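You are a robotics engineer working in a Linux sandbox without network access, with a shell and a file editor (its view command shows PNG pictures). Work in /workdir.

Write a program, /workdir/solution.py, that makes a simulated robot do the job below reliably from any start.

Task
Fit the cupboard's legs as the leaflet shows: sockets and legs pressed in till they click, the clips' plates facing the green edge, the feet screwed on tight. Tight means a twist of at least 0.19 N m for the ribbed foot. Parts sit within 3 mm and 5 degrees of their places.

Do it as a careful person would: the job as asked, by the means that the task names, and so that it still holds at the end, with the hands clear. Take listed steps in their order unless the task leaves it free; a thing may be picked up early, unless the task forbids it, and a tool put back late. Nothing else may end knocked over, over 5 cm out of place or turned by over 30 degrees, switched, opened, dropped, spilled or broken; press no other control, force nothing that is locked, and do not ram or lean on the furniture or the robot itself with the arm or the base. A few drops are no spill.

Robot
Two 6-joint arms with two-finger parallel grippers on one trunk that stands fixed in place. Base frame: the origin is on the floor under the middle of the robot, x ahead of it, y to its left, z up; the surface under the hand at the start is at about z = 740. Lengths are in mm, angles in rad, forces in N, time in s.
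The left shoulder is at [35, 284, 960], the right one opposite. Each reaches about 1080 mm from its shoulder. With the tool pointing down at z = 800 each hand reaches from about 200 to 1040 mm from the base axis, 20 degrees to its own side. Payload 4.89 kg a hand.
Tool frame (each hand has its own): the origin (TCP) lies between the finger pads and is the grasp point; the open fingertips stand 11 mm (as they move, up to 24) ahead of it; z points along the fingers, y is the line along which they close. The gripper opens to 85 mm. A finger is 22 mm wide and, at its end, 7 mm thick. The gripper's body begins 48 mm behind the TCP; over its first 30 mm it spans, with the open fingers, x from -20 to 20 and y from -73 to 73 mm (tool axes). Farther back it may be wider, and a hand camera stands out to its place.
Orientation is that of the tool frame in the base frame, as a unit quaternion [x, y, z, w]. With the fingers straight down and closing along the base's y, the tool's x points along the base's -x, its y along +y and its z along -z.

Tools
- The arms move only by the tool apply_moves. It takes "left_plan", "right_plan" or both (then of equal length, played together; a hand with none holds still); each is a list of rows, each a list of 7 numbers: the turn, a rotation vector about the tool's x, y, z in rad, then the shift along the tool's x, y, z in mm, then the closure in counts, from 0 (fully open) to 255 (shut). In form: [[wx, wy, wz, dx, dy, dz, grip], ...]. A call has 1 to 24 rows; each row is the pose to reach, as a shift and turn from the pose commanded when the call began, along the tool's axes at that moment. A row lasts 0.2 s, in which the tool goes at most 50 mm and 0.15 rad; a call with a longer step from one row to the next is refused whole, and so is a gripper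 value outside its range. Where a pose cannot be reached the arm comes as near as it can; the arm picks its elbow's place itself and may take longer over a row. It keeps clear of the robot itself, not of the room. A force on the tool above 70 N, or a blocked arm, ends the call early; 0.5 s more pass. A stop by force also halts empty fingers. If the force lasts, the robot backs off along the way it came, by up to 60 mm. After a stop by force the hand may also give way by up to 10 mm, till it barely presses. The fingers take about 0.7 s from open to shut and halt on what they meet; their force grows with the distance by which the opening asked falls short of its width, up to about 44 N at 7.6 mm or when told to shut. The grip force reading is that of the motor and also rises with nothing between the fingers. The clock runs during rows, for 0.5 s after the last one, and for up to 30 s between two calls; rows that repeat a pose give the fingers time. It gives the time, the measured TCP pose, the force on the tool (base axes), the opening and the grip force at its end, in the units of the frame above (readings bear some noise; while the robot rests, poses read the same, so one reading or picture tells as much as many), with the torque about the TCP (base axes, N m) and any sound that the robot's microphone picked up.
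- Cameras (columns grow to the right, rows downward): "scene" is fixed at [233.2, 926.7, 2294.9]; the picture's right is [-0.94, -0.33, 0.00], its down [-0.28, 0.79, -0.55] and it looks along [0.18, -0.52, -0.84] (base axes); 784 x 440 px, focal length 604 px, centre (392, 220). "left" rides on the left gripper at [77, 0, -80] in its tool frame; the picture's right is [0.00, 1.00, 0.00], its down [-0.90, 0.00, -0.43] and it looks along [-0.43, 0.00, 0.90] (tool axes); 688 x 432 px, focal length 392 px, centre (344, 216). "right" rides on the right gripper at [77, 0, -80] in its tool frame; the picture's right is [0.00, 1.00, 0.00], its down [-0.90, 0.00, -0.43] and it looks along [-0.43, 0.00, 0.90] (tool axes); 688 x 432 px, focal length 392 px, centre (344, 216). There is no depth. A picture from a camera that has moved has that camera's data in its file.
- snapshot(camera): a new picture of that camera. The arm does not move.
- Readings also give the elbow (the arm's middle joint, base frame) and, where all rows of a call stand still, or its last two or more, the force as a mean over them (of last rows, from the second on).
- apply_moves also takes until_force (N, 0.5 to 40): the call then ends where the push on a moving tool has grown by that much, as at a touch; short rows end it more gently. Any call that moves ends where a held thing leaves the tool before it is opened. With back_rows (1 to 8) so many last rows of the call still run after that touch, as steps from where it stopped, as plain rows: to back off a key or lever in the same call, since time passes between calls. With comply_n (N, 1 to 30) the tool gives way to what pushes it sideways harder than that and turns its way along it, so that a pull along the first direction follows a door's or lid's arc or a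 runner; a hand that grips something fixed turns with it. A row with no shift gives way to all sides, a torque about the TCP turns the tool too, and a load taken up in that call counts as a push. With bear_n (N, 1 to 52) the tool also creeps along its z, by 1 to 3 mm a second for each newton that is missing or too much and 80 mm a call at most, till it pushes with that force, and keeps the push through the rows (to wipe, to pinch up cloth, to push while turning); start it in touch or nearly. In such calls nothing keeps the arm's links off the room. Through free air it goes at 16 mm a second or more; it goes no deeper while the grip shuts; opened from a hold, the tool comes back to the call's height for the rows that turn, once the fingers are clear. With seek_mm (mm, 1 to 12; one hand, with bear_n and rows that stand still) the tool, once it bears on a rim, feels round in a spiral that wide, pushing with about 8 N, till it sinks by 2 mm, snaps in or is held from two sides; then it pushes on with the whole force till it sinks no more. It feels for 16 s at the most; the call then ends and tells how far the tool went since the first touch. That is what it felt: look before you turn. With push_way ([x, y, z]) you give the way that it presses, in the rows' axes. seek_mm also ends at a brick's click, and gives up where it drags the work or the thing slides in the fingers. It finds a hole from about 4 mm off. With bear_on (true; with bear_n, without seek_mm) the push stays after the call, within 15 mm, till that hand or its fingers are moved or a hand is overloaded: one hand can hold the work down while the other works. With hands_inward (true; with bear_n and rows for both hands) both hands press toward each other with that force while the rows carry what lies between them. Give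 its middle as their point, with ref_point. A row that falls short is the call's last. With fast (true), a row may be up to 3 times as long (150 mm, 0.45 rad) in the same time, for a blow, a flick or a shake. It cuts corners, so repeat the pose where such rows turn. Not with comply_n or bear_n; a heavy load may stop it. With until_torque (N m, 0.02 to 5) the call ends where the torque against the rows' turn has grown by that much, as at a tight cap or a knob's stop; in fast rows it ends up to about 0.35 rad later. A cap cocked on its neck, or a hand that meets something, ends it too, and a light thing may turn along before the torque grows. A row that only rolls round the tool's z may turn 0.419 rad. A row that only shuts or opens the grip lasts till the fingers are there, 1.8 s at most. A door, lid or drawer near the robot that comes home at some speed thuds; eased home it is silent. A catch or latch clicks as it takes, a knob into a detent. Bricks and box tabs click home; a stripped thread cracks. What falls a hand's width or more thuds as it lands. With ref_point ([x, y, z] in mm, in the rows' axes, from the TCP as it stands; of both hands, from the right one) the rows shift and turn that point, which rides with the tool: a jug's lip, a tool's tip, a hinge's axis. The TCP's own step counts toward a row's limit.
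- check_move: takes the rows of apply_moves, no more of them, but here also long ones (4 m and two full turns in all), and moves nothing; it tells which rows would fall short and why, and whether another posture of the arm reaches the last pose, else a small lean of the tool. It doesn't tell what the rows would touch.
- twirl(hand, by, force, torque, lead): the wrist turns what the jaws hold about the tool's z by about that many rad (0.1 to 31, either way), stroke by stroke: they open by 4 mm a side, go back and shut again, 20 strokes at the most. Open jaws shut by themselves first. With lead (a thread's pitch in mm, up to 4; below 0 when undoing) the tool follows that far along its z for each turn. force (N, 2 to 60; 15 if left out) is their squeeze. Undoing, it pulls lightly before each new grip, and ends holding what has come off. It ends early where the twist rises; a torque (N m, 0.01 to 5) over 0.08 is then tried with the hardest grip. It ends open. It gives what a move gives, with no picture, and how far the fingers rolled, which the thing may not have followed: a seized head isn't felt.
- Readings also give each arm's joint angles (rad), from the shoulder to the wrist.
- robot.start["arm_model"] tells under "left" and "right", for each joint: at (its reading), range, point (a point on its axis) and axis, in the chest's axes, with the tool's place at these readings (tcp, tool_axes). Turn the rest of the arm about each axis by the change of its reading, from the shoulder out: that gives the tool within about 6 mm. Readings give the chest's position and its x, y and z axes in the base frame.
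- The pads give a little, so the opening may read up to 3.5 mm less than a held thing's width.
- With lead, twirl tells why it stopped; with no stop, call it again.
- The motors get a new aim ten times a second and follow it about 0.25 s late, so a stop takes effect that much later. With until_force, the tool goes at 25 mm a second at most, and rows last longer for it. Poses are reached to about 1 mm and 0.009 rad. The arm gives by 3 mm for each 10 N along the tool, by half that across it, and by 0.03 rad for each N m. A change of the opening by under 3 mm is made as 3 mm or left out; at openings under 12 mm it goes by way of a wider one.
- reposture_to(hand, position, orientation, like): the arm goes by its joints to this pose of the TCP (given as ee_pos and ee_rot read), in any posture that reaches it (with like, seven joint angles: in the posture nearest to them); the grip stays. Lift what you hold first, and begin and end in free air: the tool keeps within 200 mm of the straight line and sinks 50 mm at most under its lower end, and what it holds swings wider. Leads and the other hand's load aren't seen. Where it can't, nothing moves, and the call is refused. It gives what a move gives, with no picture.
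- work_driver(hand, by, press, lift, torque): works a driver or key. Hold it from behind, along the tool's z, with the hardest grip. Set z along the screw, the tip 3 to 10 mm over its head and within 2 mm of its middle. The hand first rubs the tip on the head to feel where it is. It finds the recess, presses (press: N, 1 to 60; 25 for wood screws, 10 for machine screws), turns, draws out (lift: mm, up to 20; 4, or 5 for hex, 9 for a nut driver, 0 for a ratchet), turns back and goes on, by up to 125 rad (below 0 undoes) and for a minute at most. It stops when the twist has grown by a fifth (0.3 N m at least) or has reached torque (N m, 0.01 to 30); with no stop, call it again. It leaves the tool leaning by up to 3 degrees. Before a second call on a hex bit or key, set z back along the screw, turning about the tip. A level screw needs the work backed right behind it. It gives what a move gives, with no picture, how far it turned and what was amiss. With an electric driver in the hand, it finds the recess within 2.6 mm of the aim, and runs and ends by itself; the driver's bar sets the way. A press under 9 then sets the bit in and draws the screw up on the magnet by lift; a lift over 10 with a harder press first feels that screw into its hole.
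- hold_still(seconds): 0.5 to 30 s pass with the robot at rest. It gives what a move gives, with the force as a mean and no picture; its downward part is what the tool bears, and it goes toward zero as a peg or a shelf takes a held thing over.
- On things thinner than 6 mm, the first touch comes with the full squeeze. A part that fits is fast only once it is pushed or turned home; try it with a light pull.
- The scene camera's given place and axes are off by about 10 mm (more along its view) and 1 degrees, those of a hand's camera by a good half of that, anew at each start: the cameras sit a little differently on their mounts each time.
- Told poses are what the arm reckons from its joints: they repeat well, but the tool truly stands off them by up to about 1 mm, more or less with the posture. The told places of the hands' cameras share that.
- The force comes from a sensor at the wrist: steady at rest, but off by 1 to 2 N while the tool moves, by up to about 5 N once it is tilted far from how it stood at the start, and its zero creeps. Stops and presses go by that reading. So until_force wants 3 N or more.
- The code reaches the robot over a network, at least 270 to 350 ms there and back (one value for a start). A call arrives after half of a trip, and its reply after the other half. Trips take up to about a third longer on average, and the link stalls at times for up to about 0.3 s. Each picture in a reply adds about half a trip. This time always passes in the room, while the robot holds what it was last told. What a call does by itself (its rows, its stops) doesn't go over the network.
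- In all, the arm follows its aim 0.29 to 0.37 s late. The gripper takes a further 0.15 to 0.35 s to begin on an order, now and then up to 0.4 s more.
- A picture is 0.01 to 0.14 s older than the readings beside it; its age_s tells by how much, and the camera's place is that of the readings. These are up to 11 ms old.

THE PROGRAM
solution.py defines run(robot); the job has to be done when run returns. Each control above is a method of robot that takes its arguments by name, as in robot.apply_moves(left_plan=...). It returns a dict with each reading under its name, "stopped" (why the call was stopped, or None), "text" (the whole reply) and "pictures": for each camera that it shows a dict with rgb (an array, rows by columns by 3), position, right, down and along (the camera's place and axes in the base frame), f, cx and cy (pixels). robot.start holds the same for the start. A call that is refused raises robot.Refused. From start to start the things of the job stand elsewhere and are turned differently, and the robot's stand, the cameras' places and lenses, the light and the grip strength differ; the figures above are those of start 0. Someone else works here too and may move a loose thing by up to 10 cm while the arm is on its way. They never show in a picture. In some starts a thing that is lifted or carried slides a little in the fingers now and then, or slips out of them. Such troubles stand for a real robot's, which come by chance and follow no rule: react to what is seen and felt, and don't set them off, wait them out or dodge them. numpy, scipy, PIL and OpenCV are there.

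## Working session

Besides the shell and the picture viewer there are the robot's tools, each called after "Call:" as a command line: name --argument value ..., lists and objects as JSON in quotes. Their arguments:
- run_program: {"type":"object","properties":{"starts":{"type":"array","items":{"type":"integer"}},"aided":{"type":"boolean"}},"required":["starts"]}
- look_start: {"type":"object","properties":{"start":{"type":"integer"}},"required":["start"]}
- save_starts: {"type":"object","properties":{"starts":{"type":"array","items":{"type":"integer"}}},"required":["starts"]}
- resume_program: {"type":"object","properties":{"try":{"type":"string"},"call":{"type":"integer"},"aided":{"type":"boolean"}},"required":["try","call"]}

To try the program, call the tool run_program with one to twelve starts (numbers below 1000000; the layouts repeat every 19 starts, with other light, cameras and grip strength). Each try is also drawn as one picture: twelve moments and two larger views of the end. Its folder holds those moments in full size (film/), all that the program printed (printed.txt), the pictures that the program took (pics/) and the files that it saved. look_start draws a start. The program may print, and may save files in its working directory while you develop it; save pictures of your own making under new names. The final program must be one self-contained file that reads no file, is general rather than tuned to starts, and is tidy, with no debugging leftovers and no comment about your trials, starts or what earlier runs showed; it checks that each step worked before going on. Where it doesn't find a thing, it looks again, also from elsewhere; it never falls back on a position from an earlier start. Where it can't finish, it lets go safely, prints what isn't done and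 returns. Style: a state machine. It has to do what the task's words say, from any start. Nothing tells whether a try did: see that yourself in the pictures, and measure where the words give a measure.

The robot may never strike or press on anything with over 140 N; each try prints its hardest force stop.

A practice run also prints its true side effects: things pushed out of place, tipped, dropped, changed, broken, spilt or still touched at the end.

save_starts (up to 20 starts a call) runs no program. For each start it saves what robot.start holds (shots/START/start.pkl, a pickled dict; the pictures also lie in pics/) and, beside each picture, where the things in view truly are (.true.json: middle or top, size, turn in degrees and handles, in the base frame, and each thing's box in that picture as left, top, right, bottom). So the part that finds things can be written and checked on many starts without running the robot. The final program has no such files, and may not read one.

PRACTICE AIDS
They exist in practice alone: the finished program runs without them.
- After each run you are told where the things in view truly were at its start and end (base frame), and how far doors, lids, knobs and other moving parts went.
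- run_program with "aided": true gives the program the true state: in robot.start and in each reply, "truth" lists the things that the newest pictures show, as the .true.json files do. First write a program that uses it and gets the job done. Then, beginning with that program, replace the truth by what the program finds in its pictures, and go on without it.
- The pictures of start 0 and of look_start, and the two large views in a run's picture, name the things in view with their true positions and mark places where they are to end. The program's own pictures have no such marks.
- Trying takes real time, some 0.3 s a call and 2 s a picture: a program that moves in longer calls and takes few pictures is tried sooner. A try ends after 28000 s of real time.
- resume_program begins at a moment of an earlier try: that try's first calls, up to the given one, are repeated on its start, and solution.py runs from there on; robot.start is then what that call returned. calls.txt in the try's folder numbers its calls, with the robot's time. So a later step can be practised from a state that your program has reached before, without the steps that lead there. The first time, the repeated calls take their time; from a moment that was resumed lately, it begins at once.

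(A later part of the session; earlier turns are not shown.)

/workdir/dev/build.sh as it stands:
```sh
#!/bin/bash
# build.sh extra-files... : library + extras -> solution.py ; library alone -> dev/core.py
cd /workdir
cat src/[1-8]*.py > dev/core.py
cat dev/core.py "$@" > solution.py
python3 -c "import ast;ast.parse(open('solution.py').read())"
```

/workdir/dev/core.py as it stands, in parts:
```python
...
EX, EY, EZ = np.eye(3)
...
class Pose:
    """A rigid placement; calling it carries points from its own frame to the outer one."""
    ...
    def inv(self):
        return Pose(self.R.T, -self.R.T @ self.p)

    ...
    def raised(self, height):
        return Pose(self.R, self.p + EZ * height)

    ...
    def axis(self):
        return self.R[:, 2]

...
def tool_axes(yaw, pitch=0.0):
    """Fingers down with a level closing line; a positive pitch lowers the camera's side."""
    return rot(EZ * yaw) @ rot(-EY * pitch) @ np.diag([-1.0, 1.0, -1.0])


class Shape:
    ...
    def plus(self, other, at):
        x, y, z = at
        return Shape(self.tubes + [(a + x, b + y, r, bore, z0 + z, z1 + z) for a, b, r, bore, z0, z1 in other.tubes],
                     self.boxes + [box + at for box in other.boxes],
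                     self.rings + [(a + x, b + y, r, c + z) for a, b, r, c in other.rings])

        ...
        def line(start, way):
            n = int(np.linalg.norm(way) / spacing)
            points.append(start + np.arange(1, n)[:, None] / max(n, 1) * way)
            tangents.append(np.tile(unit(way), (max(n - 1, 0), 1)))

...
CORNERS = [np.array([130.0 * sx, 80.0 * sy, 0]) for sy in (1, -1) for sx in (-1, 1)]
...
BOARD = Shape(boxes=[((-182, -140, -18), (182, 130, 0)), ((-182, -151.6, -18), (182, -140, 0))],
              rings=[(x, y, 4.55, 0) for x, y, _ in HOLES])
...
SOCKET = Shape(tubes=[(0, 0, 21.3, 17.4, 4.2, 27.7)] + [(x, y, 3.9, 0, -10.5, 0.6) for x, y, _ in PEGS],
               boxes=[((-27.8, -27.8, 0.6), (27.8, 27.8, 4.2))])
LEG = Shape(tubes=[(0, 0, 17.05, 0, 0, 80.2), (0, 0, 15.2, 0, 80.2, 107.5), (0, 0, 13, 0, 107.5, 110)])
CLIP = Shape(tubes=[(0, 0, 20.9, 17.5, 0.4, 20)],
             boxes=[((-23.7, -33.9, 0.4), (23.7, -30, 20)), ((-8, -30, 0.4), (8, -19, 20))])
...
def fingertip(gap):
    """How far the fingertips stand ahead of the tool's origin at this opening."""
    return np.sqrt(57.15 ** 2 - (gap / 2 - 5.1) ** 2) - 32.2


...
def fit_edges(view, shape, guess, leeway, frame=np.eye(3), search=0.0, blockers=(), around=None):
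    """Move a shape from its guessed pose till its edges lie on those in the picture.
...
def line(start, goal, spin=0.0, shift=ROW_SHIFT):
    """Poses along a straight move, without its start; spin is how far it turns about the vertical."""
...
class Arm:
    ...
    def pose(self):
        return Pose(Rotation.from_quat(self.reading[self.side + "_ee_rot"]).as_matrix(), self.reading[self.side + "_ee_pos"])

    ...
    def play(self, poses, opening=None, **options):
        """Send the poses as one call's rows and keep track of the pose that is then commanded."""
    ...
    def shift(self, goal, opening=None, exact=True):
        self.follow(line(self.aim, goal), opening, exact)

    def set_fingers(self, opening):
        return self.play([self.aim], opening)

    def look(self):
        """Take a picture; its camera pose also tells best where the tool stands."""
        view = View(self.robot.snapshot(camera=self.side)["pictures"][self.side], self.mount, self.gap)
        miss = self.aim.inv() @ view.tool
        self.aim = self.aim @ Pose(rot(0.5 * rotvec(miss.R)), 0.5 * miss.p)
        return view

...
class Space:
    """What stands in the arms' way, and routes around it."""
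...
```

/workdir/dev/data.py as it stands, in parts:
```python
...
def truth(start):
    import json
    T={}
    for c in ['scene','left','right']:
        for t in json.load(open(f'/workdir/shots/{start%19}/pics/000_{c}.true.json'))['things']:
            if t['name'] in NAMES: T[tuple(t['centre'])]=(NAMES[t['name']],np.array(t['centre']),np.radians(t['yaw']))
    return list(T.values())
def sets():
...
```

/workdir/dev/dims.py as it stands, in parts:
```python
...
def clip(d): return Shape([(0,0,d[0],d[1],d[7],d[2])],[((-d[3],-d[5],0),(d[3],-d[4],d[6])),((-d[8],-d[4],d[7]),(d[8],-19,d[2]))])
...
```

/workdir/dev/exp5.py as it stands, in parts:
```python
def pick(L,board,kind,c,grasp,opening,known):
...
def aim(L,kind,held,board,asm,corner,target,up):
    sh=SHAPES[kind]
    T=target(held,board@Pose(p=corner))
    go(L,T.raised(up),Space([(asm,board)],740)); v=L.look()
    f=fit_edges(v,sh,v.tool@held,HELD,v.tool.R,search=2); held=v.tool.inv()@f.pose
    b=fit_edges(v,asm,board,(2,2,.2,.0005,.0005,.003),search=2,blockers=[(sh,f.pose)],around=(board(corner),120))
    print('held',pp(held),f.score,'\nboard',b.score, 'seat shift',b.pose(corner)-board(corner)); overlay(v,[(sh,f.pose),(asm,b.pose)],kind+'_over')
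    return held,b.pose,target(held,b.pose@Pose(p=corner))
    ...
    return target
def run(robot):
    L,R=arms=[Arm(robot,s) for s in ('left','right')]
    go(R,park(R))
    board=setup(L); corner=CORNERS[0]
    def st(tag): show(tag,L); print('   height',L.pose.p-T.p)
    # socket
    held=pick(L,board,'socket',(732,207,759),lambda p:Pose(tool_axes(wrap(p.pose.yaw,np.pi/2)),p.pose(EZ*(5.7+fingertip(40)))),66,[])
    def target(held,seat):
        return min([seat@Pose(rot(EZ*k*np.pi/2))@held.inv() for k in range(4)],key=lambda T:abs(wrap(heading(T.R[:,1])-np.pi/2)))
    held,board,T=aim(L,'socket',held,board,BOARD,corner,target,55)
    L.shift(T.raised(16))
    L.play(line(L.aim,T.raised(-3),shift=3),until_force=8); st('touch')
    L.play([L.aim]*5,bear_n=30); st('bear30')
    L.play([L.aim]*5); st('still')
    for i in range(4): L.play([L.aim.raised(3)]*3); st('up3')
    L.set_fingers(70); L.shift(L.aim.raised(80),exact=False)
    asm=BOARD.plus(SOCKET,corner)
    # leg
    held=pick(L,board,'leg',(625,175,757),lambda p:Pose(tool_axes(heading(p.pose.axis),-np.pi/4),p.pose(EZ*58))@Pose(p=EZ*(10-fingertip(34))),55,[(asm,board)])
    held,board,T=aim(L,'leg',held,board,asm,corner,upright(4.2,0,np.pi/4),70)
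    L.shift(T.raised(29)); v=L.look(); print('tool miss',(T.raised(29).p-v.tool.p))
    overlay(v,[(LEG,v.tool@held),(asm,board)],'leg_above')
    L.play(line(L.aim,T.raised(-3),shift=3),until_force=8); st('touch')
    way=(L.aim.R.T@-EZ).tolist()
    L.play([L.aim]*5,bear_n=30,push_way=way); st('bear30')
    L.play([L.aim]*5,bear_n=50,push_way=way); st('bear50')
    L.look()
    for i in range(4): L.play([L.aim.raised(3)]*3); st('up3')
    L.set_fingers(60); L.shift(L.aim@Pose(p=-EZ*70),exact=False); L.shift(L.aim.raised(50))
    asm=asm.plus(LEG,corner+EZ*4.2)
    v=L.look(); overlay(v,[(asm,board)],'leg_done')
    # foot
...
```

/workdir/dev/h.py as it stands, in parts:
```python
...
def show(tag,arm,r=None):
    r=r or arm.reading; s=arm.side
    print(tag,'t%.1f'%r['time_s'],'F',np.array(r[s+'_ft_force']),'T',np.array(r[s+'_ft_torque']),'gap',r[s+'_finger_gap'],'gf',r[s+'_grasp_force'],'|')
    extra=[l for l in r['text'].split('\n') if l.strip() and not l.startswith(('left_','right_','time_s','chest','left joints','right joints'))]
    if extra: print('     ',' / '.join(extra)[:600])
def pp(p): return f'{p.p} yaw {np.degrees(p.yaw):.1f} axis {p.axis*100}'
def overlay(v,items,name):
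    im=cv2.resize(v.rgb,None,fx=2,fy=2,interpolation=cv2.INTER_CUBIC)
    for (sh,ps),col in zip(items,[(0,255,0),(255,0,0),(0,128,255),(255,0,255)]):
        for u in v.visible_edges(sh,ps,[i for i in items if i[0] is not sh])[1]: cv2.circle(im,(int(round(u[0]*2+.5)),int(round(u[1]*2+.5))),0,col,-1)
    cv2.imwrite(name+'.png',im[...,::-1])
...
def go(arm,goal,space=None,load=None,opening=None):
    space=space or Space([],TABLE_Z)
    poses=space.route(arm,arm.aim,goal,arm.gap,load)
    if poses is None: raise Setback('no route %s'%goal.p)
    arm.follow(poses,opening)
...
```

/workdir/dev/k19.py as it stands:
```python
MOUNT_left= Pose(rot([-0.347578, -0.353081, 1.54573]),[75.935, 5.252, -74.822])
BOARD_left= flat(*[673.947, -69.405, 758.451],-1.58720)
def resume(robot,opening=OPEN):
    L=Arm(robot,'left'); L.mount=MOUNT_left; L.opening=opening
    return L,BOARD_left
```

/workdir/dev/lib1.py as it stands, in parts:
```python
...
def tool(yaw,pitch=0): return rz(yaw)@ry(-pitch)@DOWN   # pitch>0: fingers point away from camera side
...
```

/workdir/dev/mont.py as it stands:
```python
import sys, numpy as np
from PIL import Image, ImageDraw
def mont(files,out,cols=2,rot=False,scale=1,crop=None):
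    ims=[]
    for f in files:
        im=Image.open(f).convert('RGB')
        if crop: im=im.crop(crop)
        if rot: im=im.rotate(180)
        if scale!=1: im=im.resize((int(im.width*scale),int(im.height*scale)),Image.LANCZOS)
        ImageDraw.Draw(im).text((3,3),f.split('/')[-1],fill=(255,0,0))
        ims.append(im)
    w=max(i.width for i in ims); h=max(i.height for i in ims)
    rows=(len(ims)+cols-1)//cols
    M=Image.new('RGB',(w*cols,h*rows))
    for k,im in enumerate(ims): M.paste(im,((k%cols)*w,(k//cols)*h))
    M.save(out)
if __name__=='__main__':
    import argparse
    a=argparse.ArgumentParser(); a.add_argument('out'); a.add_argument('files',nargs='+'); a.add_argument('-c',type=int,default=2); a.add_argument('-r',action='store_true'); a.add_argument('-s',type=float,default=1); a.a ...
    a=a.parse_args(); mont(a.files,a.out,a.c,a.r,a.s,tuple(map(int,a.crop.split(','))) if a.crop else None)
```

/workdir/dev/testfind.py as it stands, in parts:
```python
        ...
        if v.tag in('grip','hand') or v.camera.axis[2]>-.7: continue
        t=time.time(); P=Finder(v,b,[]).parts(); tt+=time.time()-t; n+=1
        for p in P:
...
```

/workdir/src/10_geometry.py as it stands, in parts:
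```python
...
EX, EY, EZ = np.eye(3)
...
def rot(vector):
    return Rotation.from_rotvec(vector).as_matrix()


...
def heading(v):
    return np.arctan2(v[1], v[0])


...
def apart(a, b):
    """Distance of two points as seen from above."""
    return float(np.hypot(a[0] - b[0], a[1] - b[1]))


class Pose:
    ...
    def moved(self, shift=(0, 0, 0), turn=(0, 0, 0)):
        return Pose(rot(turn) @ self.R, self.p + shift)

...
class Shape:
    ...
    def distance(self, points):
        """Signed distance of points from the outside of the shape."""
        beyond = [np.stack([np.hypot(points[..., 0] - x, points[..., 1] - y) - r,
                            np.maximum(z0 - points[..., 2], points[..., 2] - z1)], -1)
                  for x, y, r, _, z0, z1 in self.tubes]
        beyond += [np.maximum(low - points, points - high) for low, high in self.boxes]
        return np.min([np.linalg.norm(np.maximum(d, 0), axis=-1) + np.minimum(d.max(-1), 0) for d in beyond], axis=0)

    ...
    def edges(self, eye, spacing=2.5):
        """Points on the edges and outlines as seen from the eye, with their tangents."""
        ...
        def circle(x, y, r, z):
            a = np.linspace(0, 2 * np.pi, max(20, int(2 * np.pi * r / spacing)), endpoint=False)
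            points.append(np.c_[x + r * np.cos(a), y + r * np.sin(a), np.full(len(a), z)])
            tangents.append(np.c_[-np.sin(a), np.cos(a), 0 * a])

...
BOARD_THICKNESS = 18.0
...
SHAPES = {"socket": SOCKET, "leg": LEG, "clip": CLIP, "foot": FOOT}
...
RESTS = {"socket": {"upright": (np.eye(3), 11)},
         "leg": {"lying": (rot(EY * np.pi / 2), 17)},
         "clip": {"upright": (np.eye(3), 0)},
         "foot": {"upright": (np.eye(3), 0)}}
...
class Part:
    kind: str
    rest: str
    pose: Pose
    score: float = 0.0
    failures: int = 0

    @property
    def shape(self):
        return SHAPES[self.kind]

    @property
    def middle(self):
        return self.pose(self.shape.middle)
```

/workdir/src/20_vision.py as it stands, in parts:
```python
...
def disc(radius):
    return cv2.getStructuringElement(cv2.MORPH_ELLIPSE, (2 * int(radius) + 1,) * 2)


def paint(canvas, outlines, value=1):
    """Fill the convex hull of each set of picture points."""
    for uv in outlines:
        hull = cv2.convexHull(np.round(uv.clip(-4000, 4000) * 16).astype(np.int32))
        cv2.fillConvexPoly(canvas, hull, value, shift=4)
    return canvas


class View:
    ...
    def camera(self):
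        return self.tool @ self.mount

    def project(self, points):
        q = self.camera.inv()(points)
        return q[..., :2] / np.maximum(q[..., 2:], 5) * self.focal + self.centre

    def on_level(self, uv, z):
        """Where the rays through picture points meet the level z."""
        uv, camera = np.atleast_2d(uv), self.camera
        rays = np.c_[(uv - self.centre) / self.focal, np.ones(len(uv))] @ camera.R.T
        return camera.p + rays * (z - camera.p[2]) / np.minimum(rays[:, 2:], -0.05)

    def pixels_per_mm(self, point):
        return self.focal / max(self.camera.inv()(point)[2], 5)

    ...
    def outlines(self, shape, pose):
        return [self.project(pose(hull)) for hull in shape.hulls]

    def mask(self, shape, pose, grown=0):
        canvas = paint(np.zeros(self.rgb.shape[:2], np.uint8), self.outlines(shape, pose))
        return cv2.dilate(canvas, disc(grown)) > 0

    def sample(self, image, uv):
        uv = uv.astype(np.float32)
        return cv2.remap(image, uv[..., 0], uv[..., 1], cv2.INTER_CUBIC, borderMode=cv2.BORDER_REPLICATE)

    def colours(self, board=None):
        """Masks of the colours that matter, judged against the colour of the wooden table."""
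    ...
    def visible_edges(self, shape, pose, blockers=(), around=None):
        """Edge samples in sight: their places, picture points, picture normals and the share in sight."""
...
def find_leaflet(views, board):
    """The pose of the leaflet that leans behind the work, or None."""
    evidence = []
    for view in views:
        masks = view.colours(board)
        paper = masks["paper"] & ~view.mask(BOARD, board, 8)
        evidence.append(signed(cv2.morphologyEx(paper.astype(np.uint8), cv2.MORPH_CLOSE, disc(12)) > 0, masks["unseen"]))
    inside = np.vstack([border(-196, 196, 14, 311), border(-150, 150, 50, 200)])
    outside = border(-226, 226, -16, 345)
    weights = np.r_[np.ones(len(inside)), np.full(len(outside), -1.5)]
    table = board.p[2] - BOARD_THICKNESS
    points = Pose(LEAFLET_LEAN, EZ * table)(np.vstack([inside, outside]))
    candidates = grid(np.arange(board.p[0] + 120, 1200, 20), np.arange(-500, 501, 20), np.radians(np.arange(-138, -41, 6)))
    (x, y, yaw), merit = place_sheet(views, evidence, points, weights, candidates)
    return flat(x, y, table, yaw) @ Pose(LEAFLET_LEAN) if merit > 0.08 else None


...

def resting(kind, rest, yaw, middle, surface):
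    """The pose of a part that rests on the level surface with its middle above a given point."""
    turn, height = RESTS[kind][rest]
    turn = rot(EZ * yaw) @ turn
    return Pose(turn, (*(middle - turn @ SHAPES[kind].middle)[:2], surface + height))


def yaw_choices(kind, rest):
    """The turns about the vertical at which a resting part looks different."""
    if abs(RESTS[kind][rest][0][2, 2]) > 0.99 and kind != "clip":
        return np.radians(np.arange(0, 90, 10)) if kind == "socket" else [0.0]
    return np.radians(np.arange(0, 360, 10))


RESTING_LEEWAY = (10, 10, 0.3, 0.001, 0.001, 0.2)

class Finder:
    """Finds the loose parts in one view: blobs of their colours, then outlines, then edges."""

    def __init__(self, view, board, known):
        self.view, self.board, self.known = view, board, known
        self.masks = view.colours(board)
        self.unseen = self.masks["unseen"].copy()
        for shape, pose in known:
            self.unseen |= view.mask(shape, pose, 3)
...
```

```bash
cd /workdir && d=$(ls -d runs/* | tail -1); echo $d; head -34 $d/printed.txt | cut -c1-700
```

```text
runs/012_start19
[{'name': 'leg socket', 'centre': [754.0, 60.0, 767.0], 'size': [56.0, 56.0, 39.0], 'yaw': 89.0, 'tilt': 0, 'foot_top_z': [747.0, 786.0]}, {'name': 'grey leg', 'centre': [754.0, 60.0, 818.0], 'size': [34.0, 34.0, 110.0], 'yaw': 180.0, 'tilt': 0, 'foot_top_z': [763.0, 873.0]}, {'name': 'ribbed foot', 'centre': [543.0, 376.0, 763.0], 'size': [56.0, 56.0, 46.0], 'yaw': 40.0, 'tilt': 0, 'foot_top_z': [740.0, 786.0]}]
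twirl {'by': 15, 'force': 15, 'torque': 0.07} z 895.2 t184.8 F [-0.3  0.1  0.6] T [-0.02 -0.02  0.01] gap 68.5 gf 0.0 |
      fingers rolled: 14.992 / strokes: 6
   joints -2.119
twirl {'by': 8, 'force': 15, 'torque': 0.07} z 894.8 t212.5 F [-0.3  0.5  0.5] T [-0.08 -0.04  0.01] gap 68.0 gf 0.1 |
      fingers rolled: 2.653 / strokes: 3 / stopped: the twist at the wrist rose to the torque asked for
   joints -1.436
['stopped', 'text', 'time_s', 'chest position', 'chest axes', 'fingers rolled', 'strokes', 'truth', 'pictures']
[([661.0, -69.0, 749.0], -91.0)]
grip t216.1 F [-0.3  0.3  0.7] T [-0.06 -0.03  0.01] gap 56.0 gf 47.6 |
0 cmd 0.025 yaw 0.021 T [-0.05, 0.0, 0.19] F [0.0, 0.2, 0.5] False
1 cmd 0.050 yaw 0.044 T [-0.08, -0.05, 0.21] F [-0.4, 0.4, 0.6] False
2 cmd 0.075 yaw 0.071 T [0.0, 0.0, 0.23] F [-0.2, -0.2, 0.6] False
3 cmd 0.100 yaw 0.090 T [-0.04, 0.0, 0.24] F [-0.2, 0.1, 0.5] False
4 cmd 0.125 yaw 0.118 T [-0.09, -0.04, 0.25] F [-0.3, 0.4, 0.2] False
5 cmd 0.150 yaw 0.140 T [-0.02, -0.03, 0.28] F [-0.2, -0.1, 0.3] False
6 cmd 0.175 yaw 0.165 T [0.05, -0.06, 0.28] F [-0.4, -0.5, 0.6] False
7 cmd 0.200 yaw 0.194 T [-0.01, -0.01, 0.3] F [-0.2, 0.0, 0.5] False
8 cmd 0.225 yaw 0.213 T [-0.08, -0.06, 0.32] F [-0.5, 0.4, 0.3] False
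9 cmd 0.250 yaw 0.239 T [-0.03, 0.04, 0.32] F [0.2, 0.0, -0.2] False
10 cmd 0.275 yaw 0.265 T [-0.06, 0.0, 0.33] F [-0.1, 0.4, 0.2] False
11 cmd 0.300 yaw 0.289 T [-0.07, 0.0, 0.34] F [-0.2, 0.4, 0.5] False
12 cmd 0.325 yaw 0.316 T [0.12, -0.13, 0.34] F [0.0, 0.4, 0.0] False
13 cmd 0.350 yaw 0.341 T [-0.07, 0.02, 0.36] F [0.0, 0.3, 0.2] False
14 cmd 0.375 yaw 0.355 T [0.0, -0.02, 0.7] F [-0.3, -0.3, -0.1] False
15 cmd 0.400 yaw 0.367 T [0.0, -0.07, 1.08] F [0.9, -1.1, 0.1] False
0 yaw 0.364 T [-0.03, -0.08, 0.67]
1 yaw 0.361 T [0.0, -0.04, 0.03]
2 yaw 0.354 T [0.01, -0.02, -0.35]
time_s: 250.9
left_ee_pos: [754.7, 60.1, 895.0]
left_ee_rot: [0.866, 0.499, -0.005, -0.004]
left_ft_force: [0.0, -0.1, 0.1]
left_mean force: [0.07, -0.23, 0.45]
```

```bash
cd /workdir && python3 - <<'EOF'
s=open('dev/exp5.py').read()
s=s[:s.index('def run')]+'''
def run(robot):
    L,board=resume(robot,60); corner=CORNERS[0]
    def st(tag): show(tag,L); print('   height',L.pose.p-T.p)
    asm=BOARD.plus(SOCKET,corner).plus(LEG,corner+EZ*5.5)
    sp=Space([(asm,board)],740)
    T=Pose(tool_axes(0),board(corner+EZ*(115.5+fingertip(0))))
    go(L,T.raised(30),sp); L.set_fingers(0)
    L.play(line(L.aim,T.raised(-6),shift=3),until_force=5); st('top touch')
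    L.play(line(L.aim,T.raised(-22),shift=3)+[T.raised(-22)]*2); st('top press')
    L.shift(T.raised(40),exact=False)
    def grasp(p):
        return Pose(tool_axes(p.pose.yaw+np.pi/2,-.7),p.pose(EZ*15))@Pose(p=EZ*(7-fingertip(42)))
    held=pick(L,board,'clip',(780,359,750),grasp,62,[(asm,board)])
    def target(held,seat): return seat@Pose(p=EZ*28)@held.inv()
    held,board,T=aim(L,'clip',held,board,asm,corner,target,115)
    L.shift(T.raised(93)); v=L.look(); print('tool miss',(T.raised(93).p-v.tool.p)); overlay(v,[(CLIP,v.tool@held),(asm,board)],'clip_above')
    for z in (70,55,40,20,-4):
        r=L.play(line(L.aim,T.raised(z),shift=4),until_force=5); st('down %d'%z)
        if r['stopped']: break
    v=L.look(); overlay(v,[(CLIP,v.tool@held),(asm,board)],'clip_down')
    L.set_fingers(58); L.shift(L.aim@Pose(p=-EZ*60),exact=False)
    v=L.look(); f=fit_edges(v,CLIP,board@Pose(p=corner+EZ*28),(1,1,3,.01,.01,.1),search=2,blockers=[(asm,board)]); print(pp(board.inv()@f.pose),f.score); overlay(v,[(CLIP,f.pose),(asm,board)],'clip_done')
'''
open('dev/exp7.py','w').write(s)
EOF
bash dev/build.sh dev/h.py dev/k19.py dev/exp7.py
```

```text
(no output)
```

Call:
resume_program --try "011_start19" --call 55 --aided true

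```text
start 19: the program crashed; ended at 118 s after 8 calls; force stops 0; side effects: none; picture: runs/013_start19/film.png
truly, at the start (base frame, mm): cupboard base middle [661.0, -69.0, 749.0], turned -91.0 degrees; orange plinth clip middle [780.0, 359.0, 750.0], turned -92.0 degrees; orange plinth clip middle [682.0, -528.0, 750.0], turned 177.0 degrees; leg socket middle [732.0, 207.0, 759.0], turned 70.0 degrees; grey leg middle [625.0, 175.0, 757.0], turned -27.0 degrees; ribbed foot middle [543.0, 376.0, 763.0], turned 40.0 degrees; leg socket middle [451.0, -130.0, 759.0], turned 21.0 degrees; grey leg middle [563.0, -351.0, 757.0], turned -6.0 degrees; leg socket middle [455.0, 114.0, 759.0], turned 51.0 degrees; grey leg middle [823.0, 196.0, 757.0], turned -114.0 degrees; ribbed foot middle [581.0, 263.0, 763.0], turned -53.0 degrees; leg socket middle [517.0, -483.0, 759.0], turned -136.0 degrees; grey leg middle [851.0, -322.0, 757.0], turned -7.0 degrees; ribbed foot middle [782.0, -438.0, 763.0], turned 130.0 degrees; leaflet middle [1005.0, -48.0, 873.0], turned -96.0 degrees
truly, at the end (base frame, mm): cupboard base middle [661.0, -69.0, 749.0], turned -91.0 degrees; orange plinth clip middle [780.0, 359.0, 750.0], turned -92.0 degrees; orange plinth clip middle [682.0, -528.0, 750.0], turned 177.0 degrees; leg socket middle [754.0, 59.0, 766.0], turned 89.0 degrees; grey leg middle [754.0, 59.0, 818.0], turned 180.0 degrees; ribbed foot middle [543.0, 376.0, 763.0], turned 40.0 degrees; leg socket middle [451.0, -130.0, 759.0], turned 21.0 degrees; grey leg middle [563.0, -351.0, 757.0], turned -6.0 degrees; ribbed foot middle [457.0, -252.0, 763.0], turned -30.0 degrees; leg socket middle [455.0, 114.0, 759.0], turned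 51.0 degrees; grey leg middle [823.0, 196.0, 757.0], turned -114.0 degrees; ribbed foot middle [581.0, 263.0, 763.0], turned -53.0 degrees; leg socket middle [517.0, -483.0, 759.0], turned -136.0 degrees; grey leg middle [851.0, -322.0, 757.0], turned -7.0 degrees; ribbed foot middle [782.0, -438.0, 763.0], turned 130.0 degrees
top touch t107.2 F [-0.7 -0.1  1.2] T [ 0.02 -0.07  0.01] gap 0.0 gf 37.7 |
      stopped in row 13 (left hand): the force on the tool changed by as much as was asked; the commanded pose now lies on the row's line, as far along as the tool got
   height [-0.37  0.43 -1.77]
top press t110.1 F [-7.5  3.3 38.1] T [0.1  0.36 0.01] gap 0.0 gf 38.1 |
   height [-0.17  0.23 -1.97]
found clip [787.91 358.59 740.35] yaw -92.5 axis [ -0.02   0.   100.  ] 1.7937431054645114
Traceback (most recent call last):
  File "solution.py", line 891, in run
    held=pick(L,board,'clip',(780,359,750),grasp,62,[(asm,board)])
  File "solution.py", line 855, in pick
    go(L,G.raised(70),opening=opening)
    ~~^^^^^^^^^^^^^^^^^^^^^^^^^^^^^^^^
  File "solution.py", line 826, in go
    if poses is None: raise Setback('no route %s'%goal.p)
                      ^^^^^^^^^^^^^^^^^^^^^^^^^^^^^^^^^^^
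<run_path>.Setback: no route [798.   358.15 837.36]
```

```bash
cd /workdir && d=$(ls -d runs/* | tail -1); echo $d; head -14 $d/printed.txt | cut -c1-200;  python3 dev/mont.py tmp/m.png $d/clip_over.png $d/clip_above.png $d/clip_down.png $d/clip_done.png -c 2 -s 0.55
```

```text
runs/013_start19
top touch t107.2 F [-0.7 -0.1  1.2] T [ 0.02 -0.07  0.01] gap 0.0 gf 37.7 |
      stopped in row 13 (left hand): the force on the tool changed by as much as was asked; the commanded pose now lies on the row's line, as far along as the tool got
   height [-0.37  0.43 -1.77]
top press t110.1 F [-7.5  3.3 38.1] T [0.1  0.36 0.01] gap 0.0 gf 38.1 |
   height [-0.17  0.23 -1.97]
found clip [787.91 358.59 740.35] yaw -92.5 axis [ -0.02   0.   100.  ] 1.7937431054645114
Traceback (most recent call last):
  File "solution.py", line 891, in run
    held=pick(L,board,'clip',(780,359,750),grasp,62,[(asm,board)])
  File "solution.py", line 855, in pickTraceback (most recent call last):
  File "/workdir/dev/mont.py", line 20, in <module>
    a=a.parse_args(); mont(a.files,a.out,a.c,a.r,a.s,tuple(map(int,a.crop.split(','))) if a.crop else None)
                      ~~~~^^^^^^^^^^^^^^^^^^^^^^^^^^^^^^^^^^^^^^^^^^^^^^^^^^^^^^^^^^^^^^^^^^^^^^^^^^^^^^^^^
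  File "/workdir/dev/mont.py", line 6, in mont
    im=Image.open(f).convert('RGB')
       ~~~~~~~~~~^^^
FileNotFoundError: [Errno 2] No such file or directory: 'runs/013_start19/clip_over.png'
```

```bash
cd /workdir && sed -i 's|p.pose.yaw+np.pi/2,-.7|p.pose.yaw-np.pi/2+.5,-.7|' dev/exp7.py && bash dev/build.sh dev/h.py dev/k19.py dev/exp7.py
```

```text
(no output)
```

Call:
resume_program --try "011_start19" --call 55 --aided true

```text
start 19: the program ran to its end; ended at 150 s after 26 calls; force stops 0; side effects: none; picture: runs/014_start19/film.png
truly, at the start (base frame, mm): cupboard base middle [661.0, -69.0, 749.0], turned -91.0 degrees; orange plinth clip middle [780.0, 359.0, 750.0], turned -92.0 degrees; orange plinth clip middle [682.0, -528.0, 750.0], turned 177.0 degrees; leg socket middle [732.0, 207.0, 759.0], turned 70.0 degrees; grey leg middle [625.0, 175.0, 757.0], turned -27.0 degrees; ribbed foot middle [543.0, 376.0, 763.0], turned 40.0 degrees; leg socket middle [451.0, -130.0, 759.0], turned 21.0 degrees; grey leg middle [563.0, -351.0, 757.0], turned -6.0 degrees; leg socket middle [455.0, 114.0, 759.0], turned 51.0 degrees; grey leg middle [823.0, 196.0, 757.0], turned -114.0 degrees; ribbed foot middle [581.0, 263.0, 763.0], turned -53.0 degrees; leg socket middle [517.0, -483.0, 759.0], turned -136.0 degrees; grey leg middle [851.0, -322.0, 757.0], turned -7.0 degrees; ribbed foot middle [782.0, -438.0, 763.0], turned 130.0 degrees; leaflet middle [1005.0, -48.0, 873.0], turned -96.0 degrees
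truly, at the end (base frame, mm): cupboard base middle [661.0, -69.0, 749.0], turned -91.0 degrees; orange plinth clip middle [747.0, 60.0, 796.0], turned -89.0 degrees; orange plinth clip middle [682.0, -528.0, 750.0], turned 177.0 degrees; leg socket middle [754.0, 59.0, 767.0], turned 89.0 degrees; grey leg middle [754.0, 59.0, 818.0], turned 180.0 degrees; ribbed foot middle [543.0, 376.0, 763.0], turned 40.0 degrees; leg socket middle [451.0, -130.0, 759.0], turned 21.0 degrees; grey leg middle [563.0, -351.0, 757.0], turned -6.0 degrees; ribbed foot middle [457.0, -252.0, 763.0], turned -30.0 degrees; leg socket middle [455.0, 114.0, 759.0], turned 51.0 degrees; grey leg middle [823.0, 196.0, 757.0], turned -114.0 degrees; ribbed foot middle [581.0, 263.0, 763.0], turned -53.0 degrees; leg socket middle [517.0, -483.0, 759.0], turned -136.0 degrees; grey leg middle [851.0, -322.0, 757.0], turned -7.0 degrees; ribbed foot middle [782.0, -438.0, 763.0], turned 130.0 degrees; leaflet middle [1005.0, -48.0, 873.0], turned -96.0 degrees
top touch t107.4 F [-0.3  0.2  1.6] T [-0.01 -0.02  0.  ] gap 0.0 gf 37.7 |
      stopped in row 13 (left hand): the force on the tool changed by as much as was asked; the commanded pose now lies on the row's line, as far along as the tool got
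   height [-0.47 -0.07 -1.77]
top press t110.2 F [-7.4  3.5 38. ] T [0.07 0.38 0.21] gap 0.0 gf 38.1 |
   height [-0.27 -0.17 -1.97]
found clip [787.96 358.7  740.25] yaw -92.4 axis [ -0.01   0.   100.  ] 1.8153115471204122
grip t126.8 F [-1.8 -0.7 -0.3] T [ 0.04 -0.28 -0.03] gap 42.0 gf 47.7 |
held [-9.66  0.   27.17] yaw 112.7 axis [ 64.42  -0.01 -76.49] 
 -> [-11.08   0.05  26.71] yaw 111.0 axis [ 64.62  -0.29 -76.32] 0.8707482993197279
held [-11.32  -0.06  26.94] yaw 111.1 axis [ 64.69   0.43 -76.26] 0.8367346938775511 
board 0.9186991869918699 seat shift [-0.19  0.63  0.07]
tool miss [ 0.1  -0.56 -0.21]
down 70 t136.6 F [-1.9  0.1 -0.4] T [-0.04 -0.3  -0.1 ] gap 42.0 gf 47.4 |
   height [-0.64 -0.41 69.51]
down 55 t138.5 F [-1.9 -0.3  0.1] T [ 0.03 -0.27 -0.03] gap 42.0 gf 48.0 |
   height [-0.54 -0.31 54.61]
down 40 t140.4 F [-1.9 -0.4 -0.6] T [ 0.03 -0.28 -0.06] gap 42.0 gf 47.6 |
   height [-0.74 -0.51 39.11]
down 20 t142.7 F [-1.4 -0.3 -0.4] T [ 0.01 -0.24 -0.05] gap 42.0 gf 47.6 |
   height [-0.74 -0.61 19.61]
down -4 t145.2 F [-1.7  0.   0.3] T [-0.02 -0.25 -0.08] gap 42.0 gf 48.0 |
      stopped in row 7 (left hand): the force on the tool changed by as much as was asked; the commanded pose now lies on the row's line, as far along as the tool got
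   height [-0.54 -0.41 -1.19]
[-130.09   79.89   28.34] yaw 2.2 axis [ -0.22   0.69 100.  ] 0.8636363636363636
```

```bash
cd /workdir && d=$(ls -d runs/* | tail -1); echo $d; head -14 $d/printed.txt | cut -c1-200;  python3 dev/mont.py tmp/m.png $d/clip_over.png $d/clip_above.png $d/clip_down.png $d/clip_done.png -c 2 -s 0.55 2>&1 | tail -1
```

```text
runs/014_start19
top touch t107.4 F [-0.3  0.2  1.6] T [-0.01 -0.02  0.  ] gap 0.0 gf 37.7 |
      stopped in row 13 (left hand): the force on the tool changed by as much as was asked; the commanded pose now lies on the row's line, as far along as the tool got
   height [-0.47 -0.07 -1.77]
top press t110.2 F [-7.4  3.5 38. ] T [0.07 0.38 0.21] gap 0.0 gf 38.1 |
   height [-0.27 -0.17 -1.97]
found clip [787.96 358.7  740.25] yaw -92.4 axis [ -0.01   0.   100.  ] 1.8153115471204122
grip t126.8 F [-1.8 -0.7 -0.3] T [ 0.04 -0.28 -0.03] gap 42.0 gf 47.7 |
held [-9.66  0.   27.17] yaw 112.7 axis [ 64.42  -0.01 -76.49] 
 -> [-11.08   0.05  26.71] yaw 111.0 axis [ 64.62  -0.29 -76.32] 0.8707482993197279
held [-11.32  -0.06  26.94] yaw 111.1 axis [ 64.69   0.43 -76.26] 0.8367346938775511 
board 0.9186991869918699 seat shift [-0.19  0.63  0.07]
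tool miss [ 0.1  -0.56 -0.21]
down 70 t136.6 F [-1.9  0.1 -0.4] T [-0.04 -0.3  -0.1 ] gap 42.0 gf 47.4 |
   height [-0.64 -0.41 69.51]
```

View /workdir/tmp/m.png

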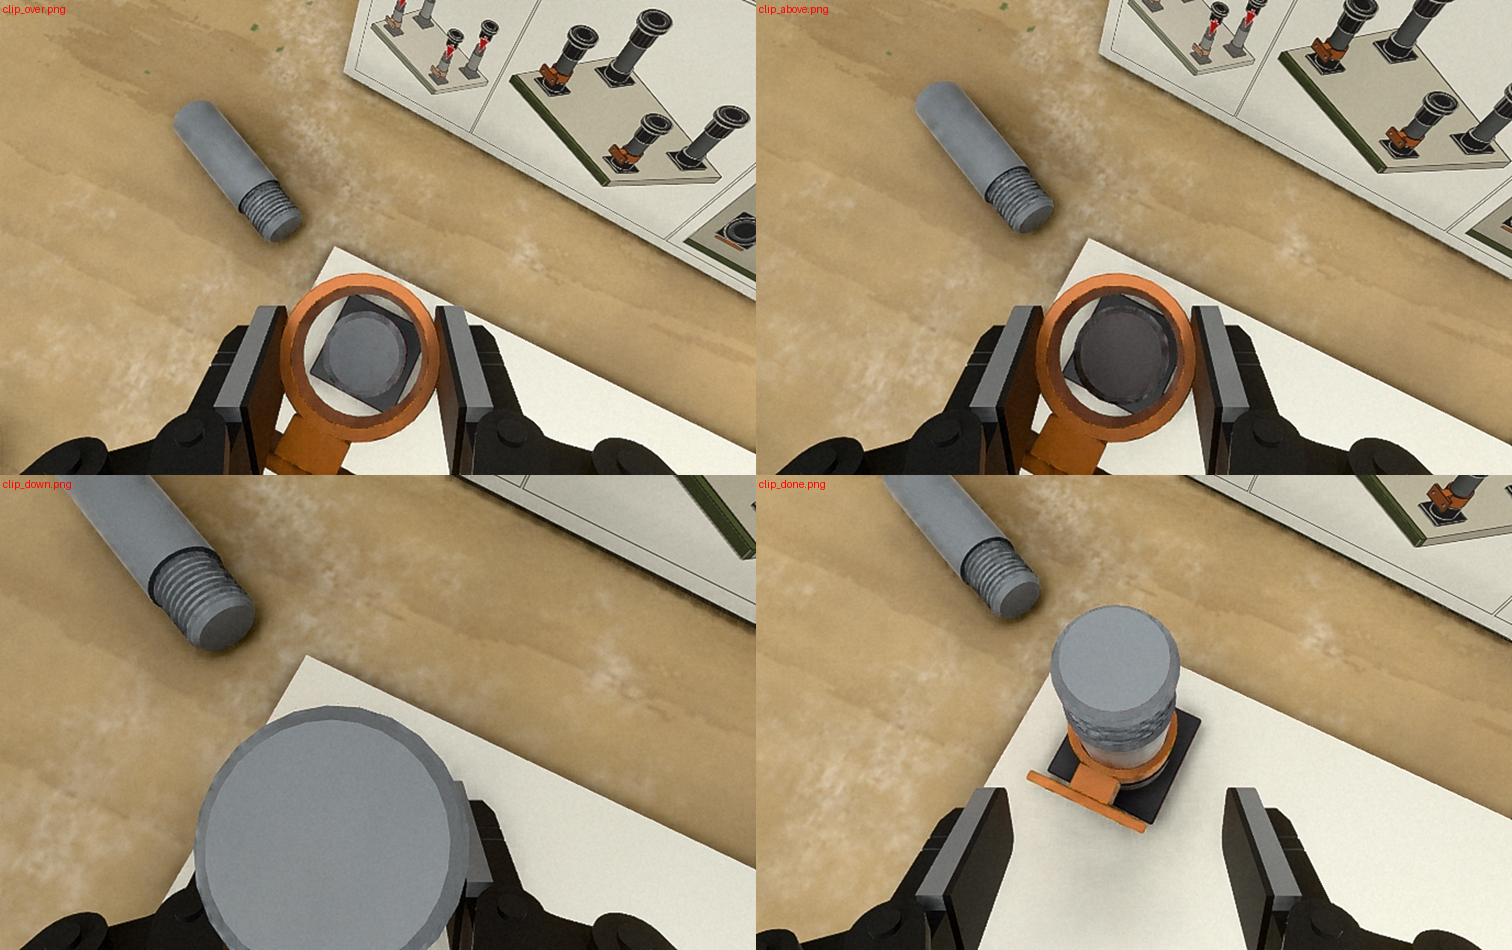

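```bash
cd /workdir && python3 - <<'EOF'
s=open('src/20_vision.py').read()
s=s.replace("np.round(uv.clip(-4000, 4000) * 16).astype(np.int32)","np.round(uv * 16).astype(np.int32)")
s=s.replace('''        return [self.project(pose(hull)) for hull in shape.hulls]
''','''        """Picture points around each convex piece of a shape, cut off just in front of the camera."""
        for hull in shape.hulls:
            points = pose(hull)
            depth = self.camera.inv()(points)[:, 2] - 20
            ahead = depth > 0
            if ahead.any():
                share = (depth[ahead, None] / (depth[ahead, None] - depth[~ahead]))[..., None]
                cuts = points[ahead, None] * (1 - share) + points[~ahead] * share
                yield self.project(np.vstack([points[ahead], cuts.reshape(-1, 3)]))
''')
s=s.replace("if merit > 0.08 else None","if merit > 0.15 else None")
a=s.index("class Finder:")
s=s[:a]+'''def fit_part(view, kind, guess, leeway, frame=np.eye(3), search=3.0, blockers=()):
    """Fit a part's edges. The turns of a leg's thread look alike, so several starts along it are tried."""
    shape = SHAPES[kind]
    slides = (0, -3, 3, -6, 6, -10, 10) if kind == "leg" else (0,)
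    fits = [fit_edges(view, shape, guess @ Pose(p=EZ * slide), leeway, frame, 0 if slide else search, blockers) for slide in slides]
    best = max(fits, key=lambda fit: fit.score)
    return fit_edges(view, shape, best.pose, leeway, frame, 0, blockers)


class Finder:
    """Finds the loose parts in one view: blobs of their colours, then outlines, then edges."""

    def __init__(self, view, board, known, may_lie_at):
        self.view, self.board, self.known, self.may_lie_at = view, board, known, may_lie_at
        self.masks = view.colours(board)
        self.unseen = self.masks["unseen"].copy()
        for shape, pose in known:
            self.unseen |= view.mask(shape, pose, 3)

    def parts(self):
        found = []
        for colour, kinds in (("orange", ["clip"]), ("grey", ["socket", "foot", "leg"])):
            for part in self.explain((self.masks[colour] & ~self.unseen).astype(np.uint8), kinds):
                if all(apart(part.middle, other.middle) > 25 for other in found):
                    found.append(part)
        return found

    def is_gone(self, part):
        """Whether the picture shows the part's place, and little of its colour there."""
        seen = self.view.mask(part.shape, part.pose) & ~self.unseen
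        sight = self.view.visible_edges(part.shape, part.pose, self.known)[3]
        colour = self.masks["orange" if part.kind == "clip" else "grey"]
        return sight > 0.6 and seen.any() and colour[seen].mean() < 0.35

    def explain(self, blobs, kinds):
        """Take the thickest blob that is left, again and again, and see which part it is."""
        view, table = self.view, self.board.p[2] - BOARD_THICKNESS
        filled = np.zeros_like(blobs)
        closed = cv2.morphologyEx(blobs, cv2.MORPH_CLOSE, disc(2))
        for contour in cv2.findContours(closed, cv2.RETR_LIST, cv2.CHAIN_APPROX_SIMPLE)[0]:
            if cv2.contourArea(contour) < (70 * view.pixels_per_mm(view.on_level(contour[0], table)[0])) ** 2:
                cv2.drawContours(filled, [contour], 0, 1, -1)
        filled |= blobs
        thickness = cv2.distanceTransform(np.pad(filled, 1), cv2.DIST_L2, 3)[1:-1, 1:-1]
        for _ in range(80):
            _, radius, _, seed = cv2.minMaxLoc(thickness)
            if radius < 5:
                return
            place = view.on_level(seed, table + 25)[0]
            part = None
            if 9 < radius / view.pixels_per_mm(place) < 42 and self.may_lie_at(place):
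                part = self.identify(filled, kinds, place)
            cv2.circle(thickness, seed, int(1.6 * radius), 0, -1)
            if part:
                thickness[view.mask(part.shape, part.pose, 4)] = 0
                yield part

    def identify(self, filled, kinds, place):
        """The part near a place that best explains the blob there, or None."""
        view = self.view
        surface = surface_under(place, self.board)
        scale = 0.6 / view.pixels_per_mm(place)
        window = np.c_[np.eye(2) * scale, 70 - scale * view.project(place)]
        evidence = np.where(self.unseen, 0, np.where(filled, 1, -1)).astype(np.float32)
        evidence = cv2.warpAffine(cv2.blur(evidence, (max(1, round(1 / scale)),) * 2), window, (141, 141))
        guesses = []
        for kind in kinds:
            for rest in RESTS[kind]:
                matches = [self.match(evidence, window, SHAPES[kind], resting(kind, rest, yaw, place, surface))
                           for yaw in yaw_choices(kind, rest)]
                merit, pose = max(matches, key=lambda match: match[0])
                guesses.append(Part(kind, rest, pose, merit))
        guesses.sort(key=lambda guess: -guess.score)
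        parts = [self.measure(guess) for guess in guesses[:4] if guess.score > max(0.45, guesses[0].score - 0.25)]
        return max((part for part in parts if part and part.score > 1.15), key=lambda part: part.score, default=None)

    def match(self, evidence, window, shape, pose):
        """Slide a shape's outline over the evidence; gives the merit and the pose of the best match."""
        view = self.view
        outlines = [uv @ window[:, :2] + window[:, 2] - 22 for uv in view.outlines(shape, pose)]
        inside = paint(np.zeros((97, 97), np.uint8), outlines)
        rim = cv2.dilate(inside, disc(4)) - inside
        template = (0.6 * inside / max(inside.sum(), 1) - 0.4 * rim / max(rim.sum(), 1)).astype(np.float32)
        _, merit, _, at = cv2.minMaxLoc(cv2.matchTemplate(evidence, template, cv2.TM_CCORR))
        middle = pose(shape.middle)
        shifted = view.on_level(view.project(middle) + (np.array(at) - 22) / window[0, 0], middle[2])[0]
        return merit, pose.moved(shifted - middle)

    def measure(self, guess):
        """Fit a guess to the edges; gives the part if the picture bears it out."""
        kind, shape, pose = guess.kind, guess.shape, guess.pose
        if kind == "leg":
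            reverse = pose @ Pose(rot(EX * np.pi), 2 * shape.middle)
            pose = max(pose, reverse, key=self.roughness)
        fit = fit_part(self.view, kind, pose, RESTING_LEEWAY, blockers=self.known)
        if fit.sight < 0.8 or fit.score < 0.4:
            return None
        shade = np.median(self.masks["shade"][self.view.mask(shape, fit.pose)])
        if kind == "leg" and shade < 0.35 or kind in ("socket", "foot") and shade > 0.8:
            return None
        return Part(kind, guess.rest, fit.pose, guess.score + fit.score, self.view.pixels_per_mm(guess.middle))

    def roughness(self, leg):
        """How rough a leg looks where its thread should be."""
        toward = heading(leg.inv()(self.view.camera.p))
        z, angle = np.meshgrid(np.arange(76, 102, 0.5), toward + np.linspace(-0.7, 0.7, 7))
        uv = self.view.project(leg(np.stack([16 * np.cos(angle), 16 * np.sin(angle), z], -1)))
        shade = np.log(self.view.sample(self.view.smooth, uv).mean(2).clip(5))
        return np.median(np.abs(np.diff(shade, axis=1)).mean(1))
'''
s=s.replace('''def resting(kind''','''def surface_under(point, board):
    """The height of the board or the table under a point."""
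    on_board = BOARD.distance(board.inv()(point) * (1, 1, 0)) < 1
    return board.p[2] - (0 if on_board else BOARD_THICKNESS)


def resting(kind''')
open('src/20_vision.py','w').write(s)
s=open('src/10_geometry.py').read()
s=s.replace("""    score: float = 0.0
    failures: int = 0
""","""    score: float = 0.0          # how well the picture bore it out
    detail: float = 0.0         # that picture's pixels per mm
""")
open('src/10_geometry.py','w').write(s)
s=open('dev/testfind.py').read()
s=s.replace("Finder(v,b,[]).parts()","Finder(v,b,[],lambda p:300<p[0]<1100 and abs(p[1])<700).parts()")
open('dev/testfind.py','w').write(s)
EOF
bash dev/build.sh; cd dev; python3 testfind.py
```

```text
socket 111 [[0.29, 1.18, 2.03], [0.03, 0.34, 0.68], [1.44, 1.75, 1.82]]
leg 102 [[0.37, 1.15, 2.68], [0.01, 0.29, 0.67], [1.36, 1.63, 1.77]]
clip 60 [[0.34, 1.16, 3.08], [0.05, 0.31, 0.66], [1.49, 1.71, 1.8]]
foot 97 [[0.29, 1.16, 2.2], [0.0, 0.0, 0.0], [1.68, 1.81, 1.9]]
12 bad; time/view 0.846740994150239
```

View /workdir/tmp/m.png

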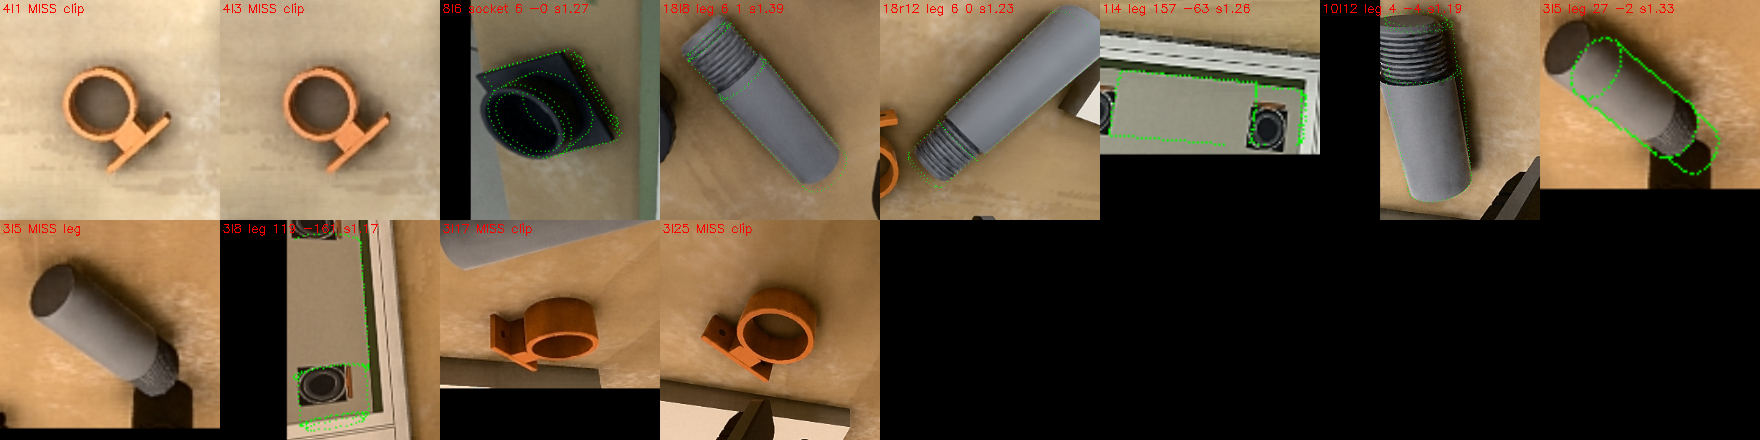

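```bash
cd /workdir/dev && cat > orange.py <<'EOF'
from data import *
for s,side,b,V in sets():
    T=truth(s); rows=[]
    for i,v in enumerate(V):
        if v.tag in('grip','hand') or v.camera.axis[2]>-.7: continue
        m=v.colours(b); image=v.smooth+8
        g=m['shade']; wood_g=np.median(image[...,1]/g)
        x=np.log(image[...,0]/image[...,1]); 
        table=~m['unseen']&~m['grey']&~m['paper']&(g>.5)
        x=x-np.median(x[table&(g>.9)&(g<1.1)])
        allm=np.zeros_like(table)
        for k,c,yaw in T:
            if k!='clip': continue
            ps=resting(k,'upright',yaw,c,740); mm=v.mask(CLIP,ps); allm|=v.mask(CLIP,ps,6)
            if v.camera.inv()(c)[2]>60 and v.visible_edges(CLIP,ps)[3]>.95:
                rows.append((i,*np.percentile(x[mm],[30,50,80]),m['orange'][mm].mean()))
        if rows and rows[-1][0]==i: rows[-1]+=tuple(np.percentile(x[table&~allm],[95,99.5]))
    print(s,side,[np.round(r,2).tolist() for r in rows if r[4]<.55 or r is rows[0]])
EOF
python3 orange.py
```

```text
4 left [[0.0, 0.27, 0.34, 0.47, 0.63, 0.02, 0.04], [1.0, 0.16, 0.21, 0.27, 0.16, 0.02, 0.03], [2.0, 0.17, 0.24, 0.31, 0.3, 0.02, 0.03], [3.0, 0.17, 0.27, 0.34, 0.46, 0.02, 0.03], [12.0, 0.19, 0.32, 0.38, 0.54, 0.02, 0.05]]
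4 right [[0.0, 0.31, 0.37, 0.5, 0.66, 0.02, 0.04]]
8 left [[0.0, 0.3, 0.35, 0.46, 0.66, 0.02, 0.03]]
8 right [[1.0, 0.26, 0.32, 0.4, 0.66, 0.02, 0.06], [11.0, 0.17, 0.32, 0.37, 0.51, 0.02, 0.04]]
18 left [[1.0, 0.31, 0.36, 0.47, 0.67, 0.02, 0.04]]
18 right [[4.0, 0.38, 0.45, 0.49, 0.89, 0.02, 0.05], [9.0, 0.35, 0.39, 0.49, 0.48, 0.03, 0.06]]
1 left [[1.0, 0.26, 0.32, 0.45, 0.6, 0.03, 0.04]]
1 right [[0.0, 0.33, 0.39, 0.48, 0.73]]
10 left [[0.0, 0.24, 0.33, 0.46, 0.54], [27.0, 0.17, 0.3, 0.37, 0.49, 0.03, 0.06]]
3 left [[0.0, 0.29, 0.36, 0.44, 0.71], [23.0, 0.13, 0.28, 0.33, 0.48, 0.04, 0.07]]
```

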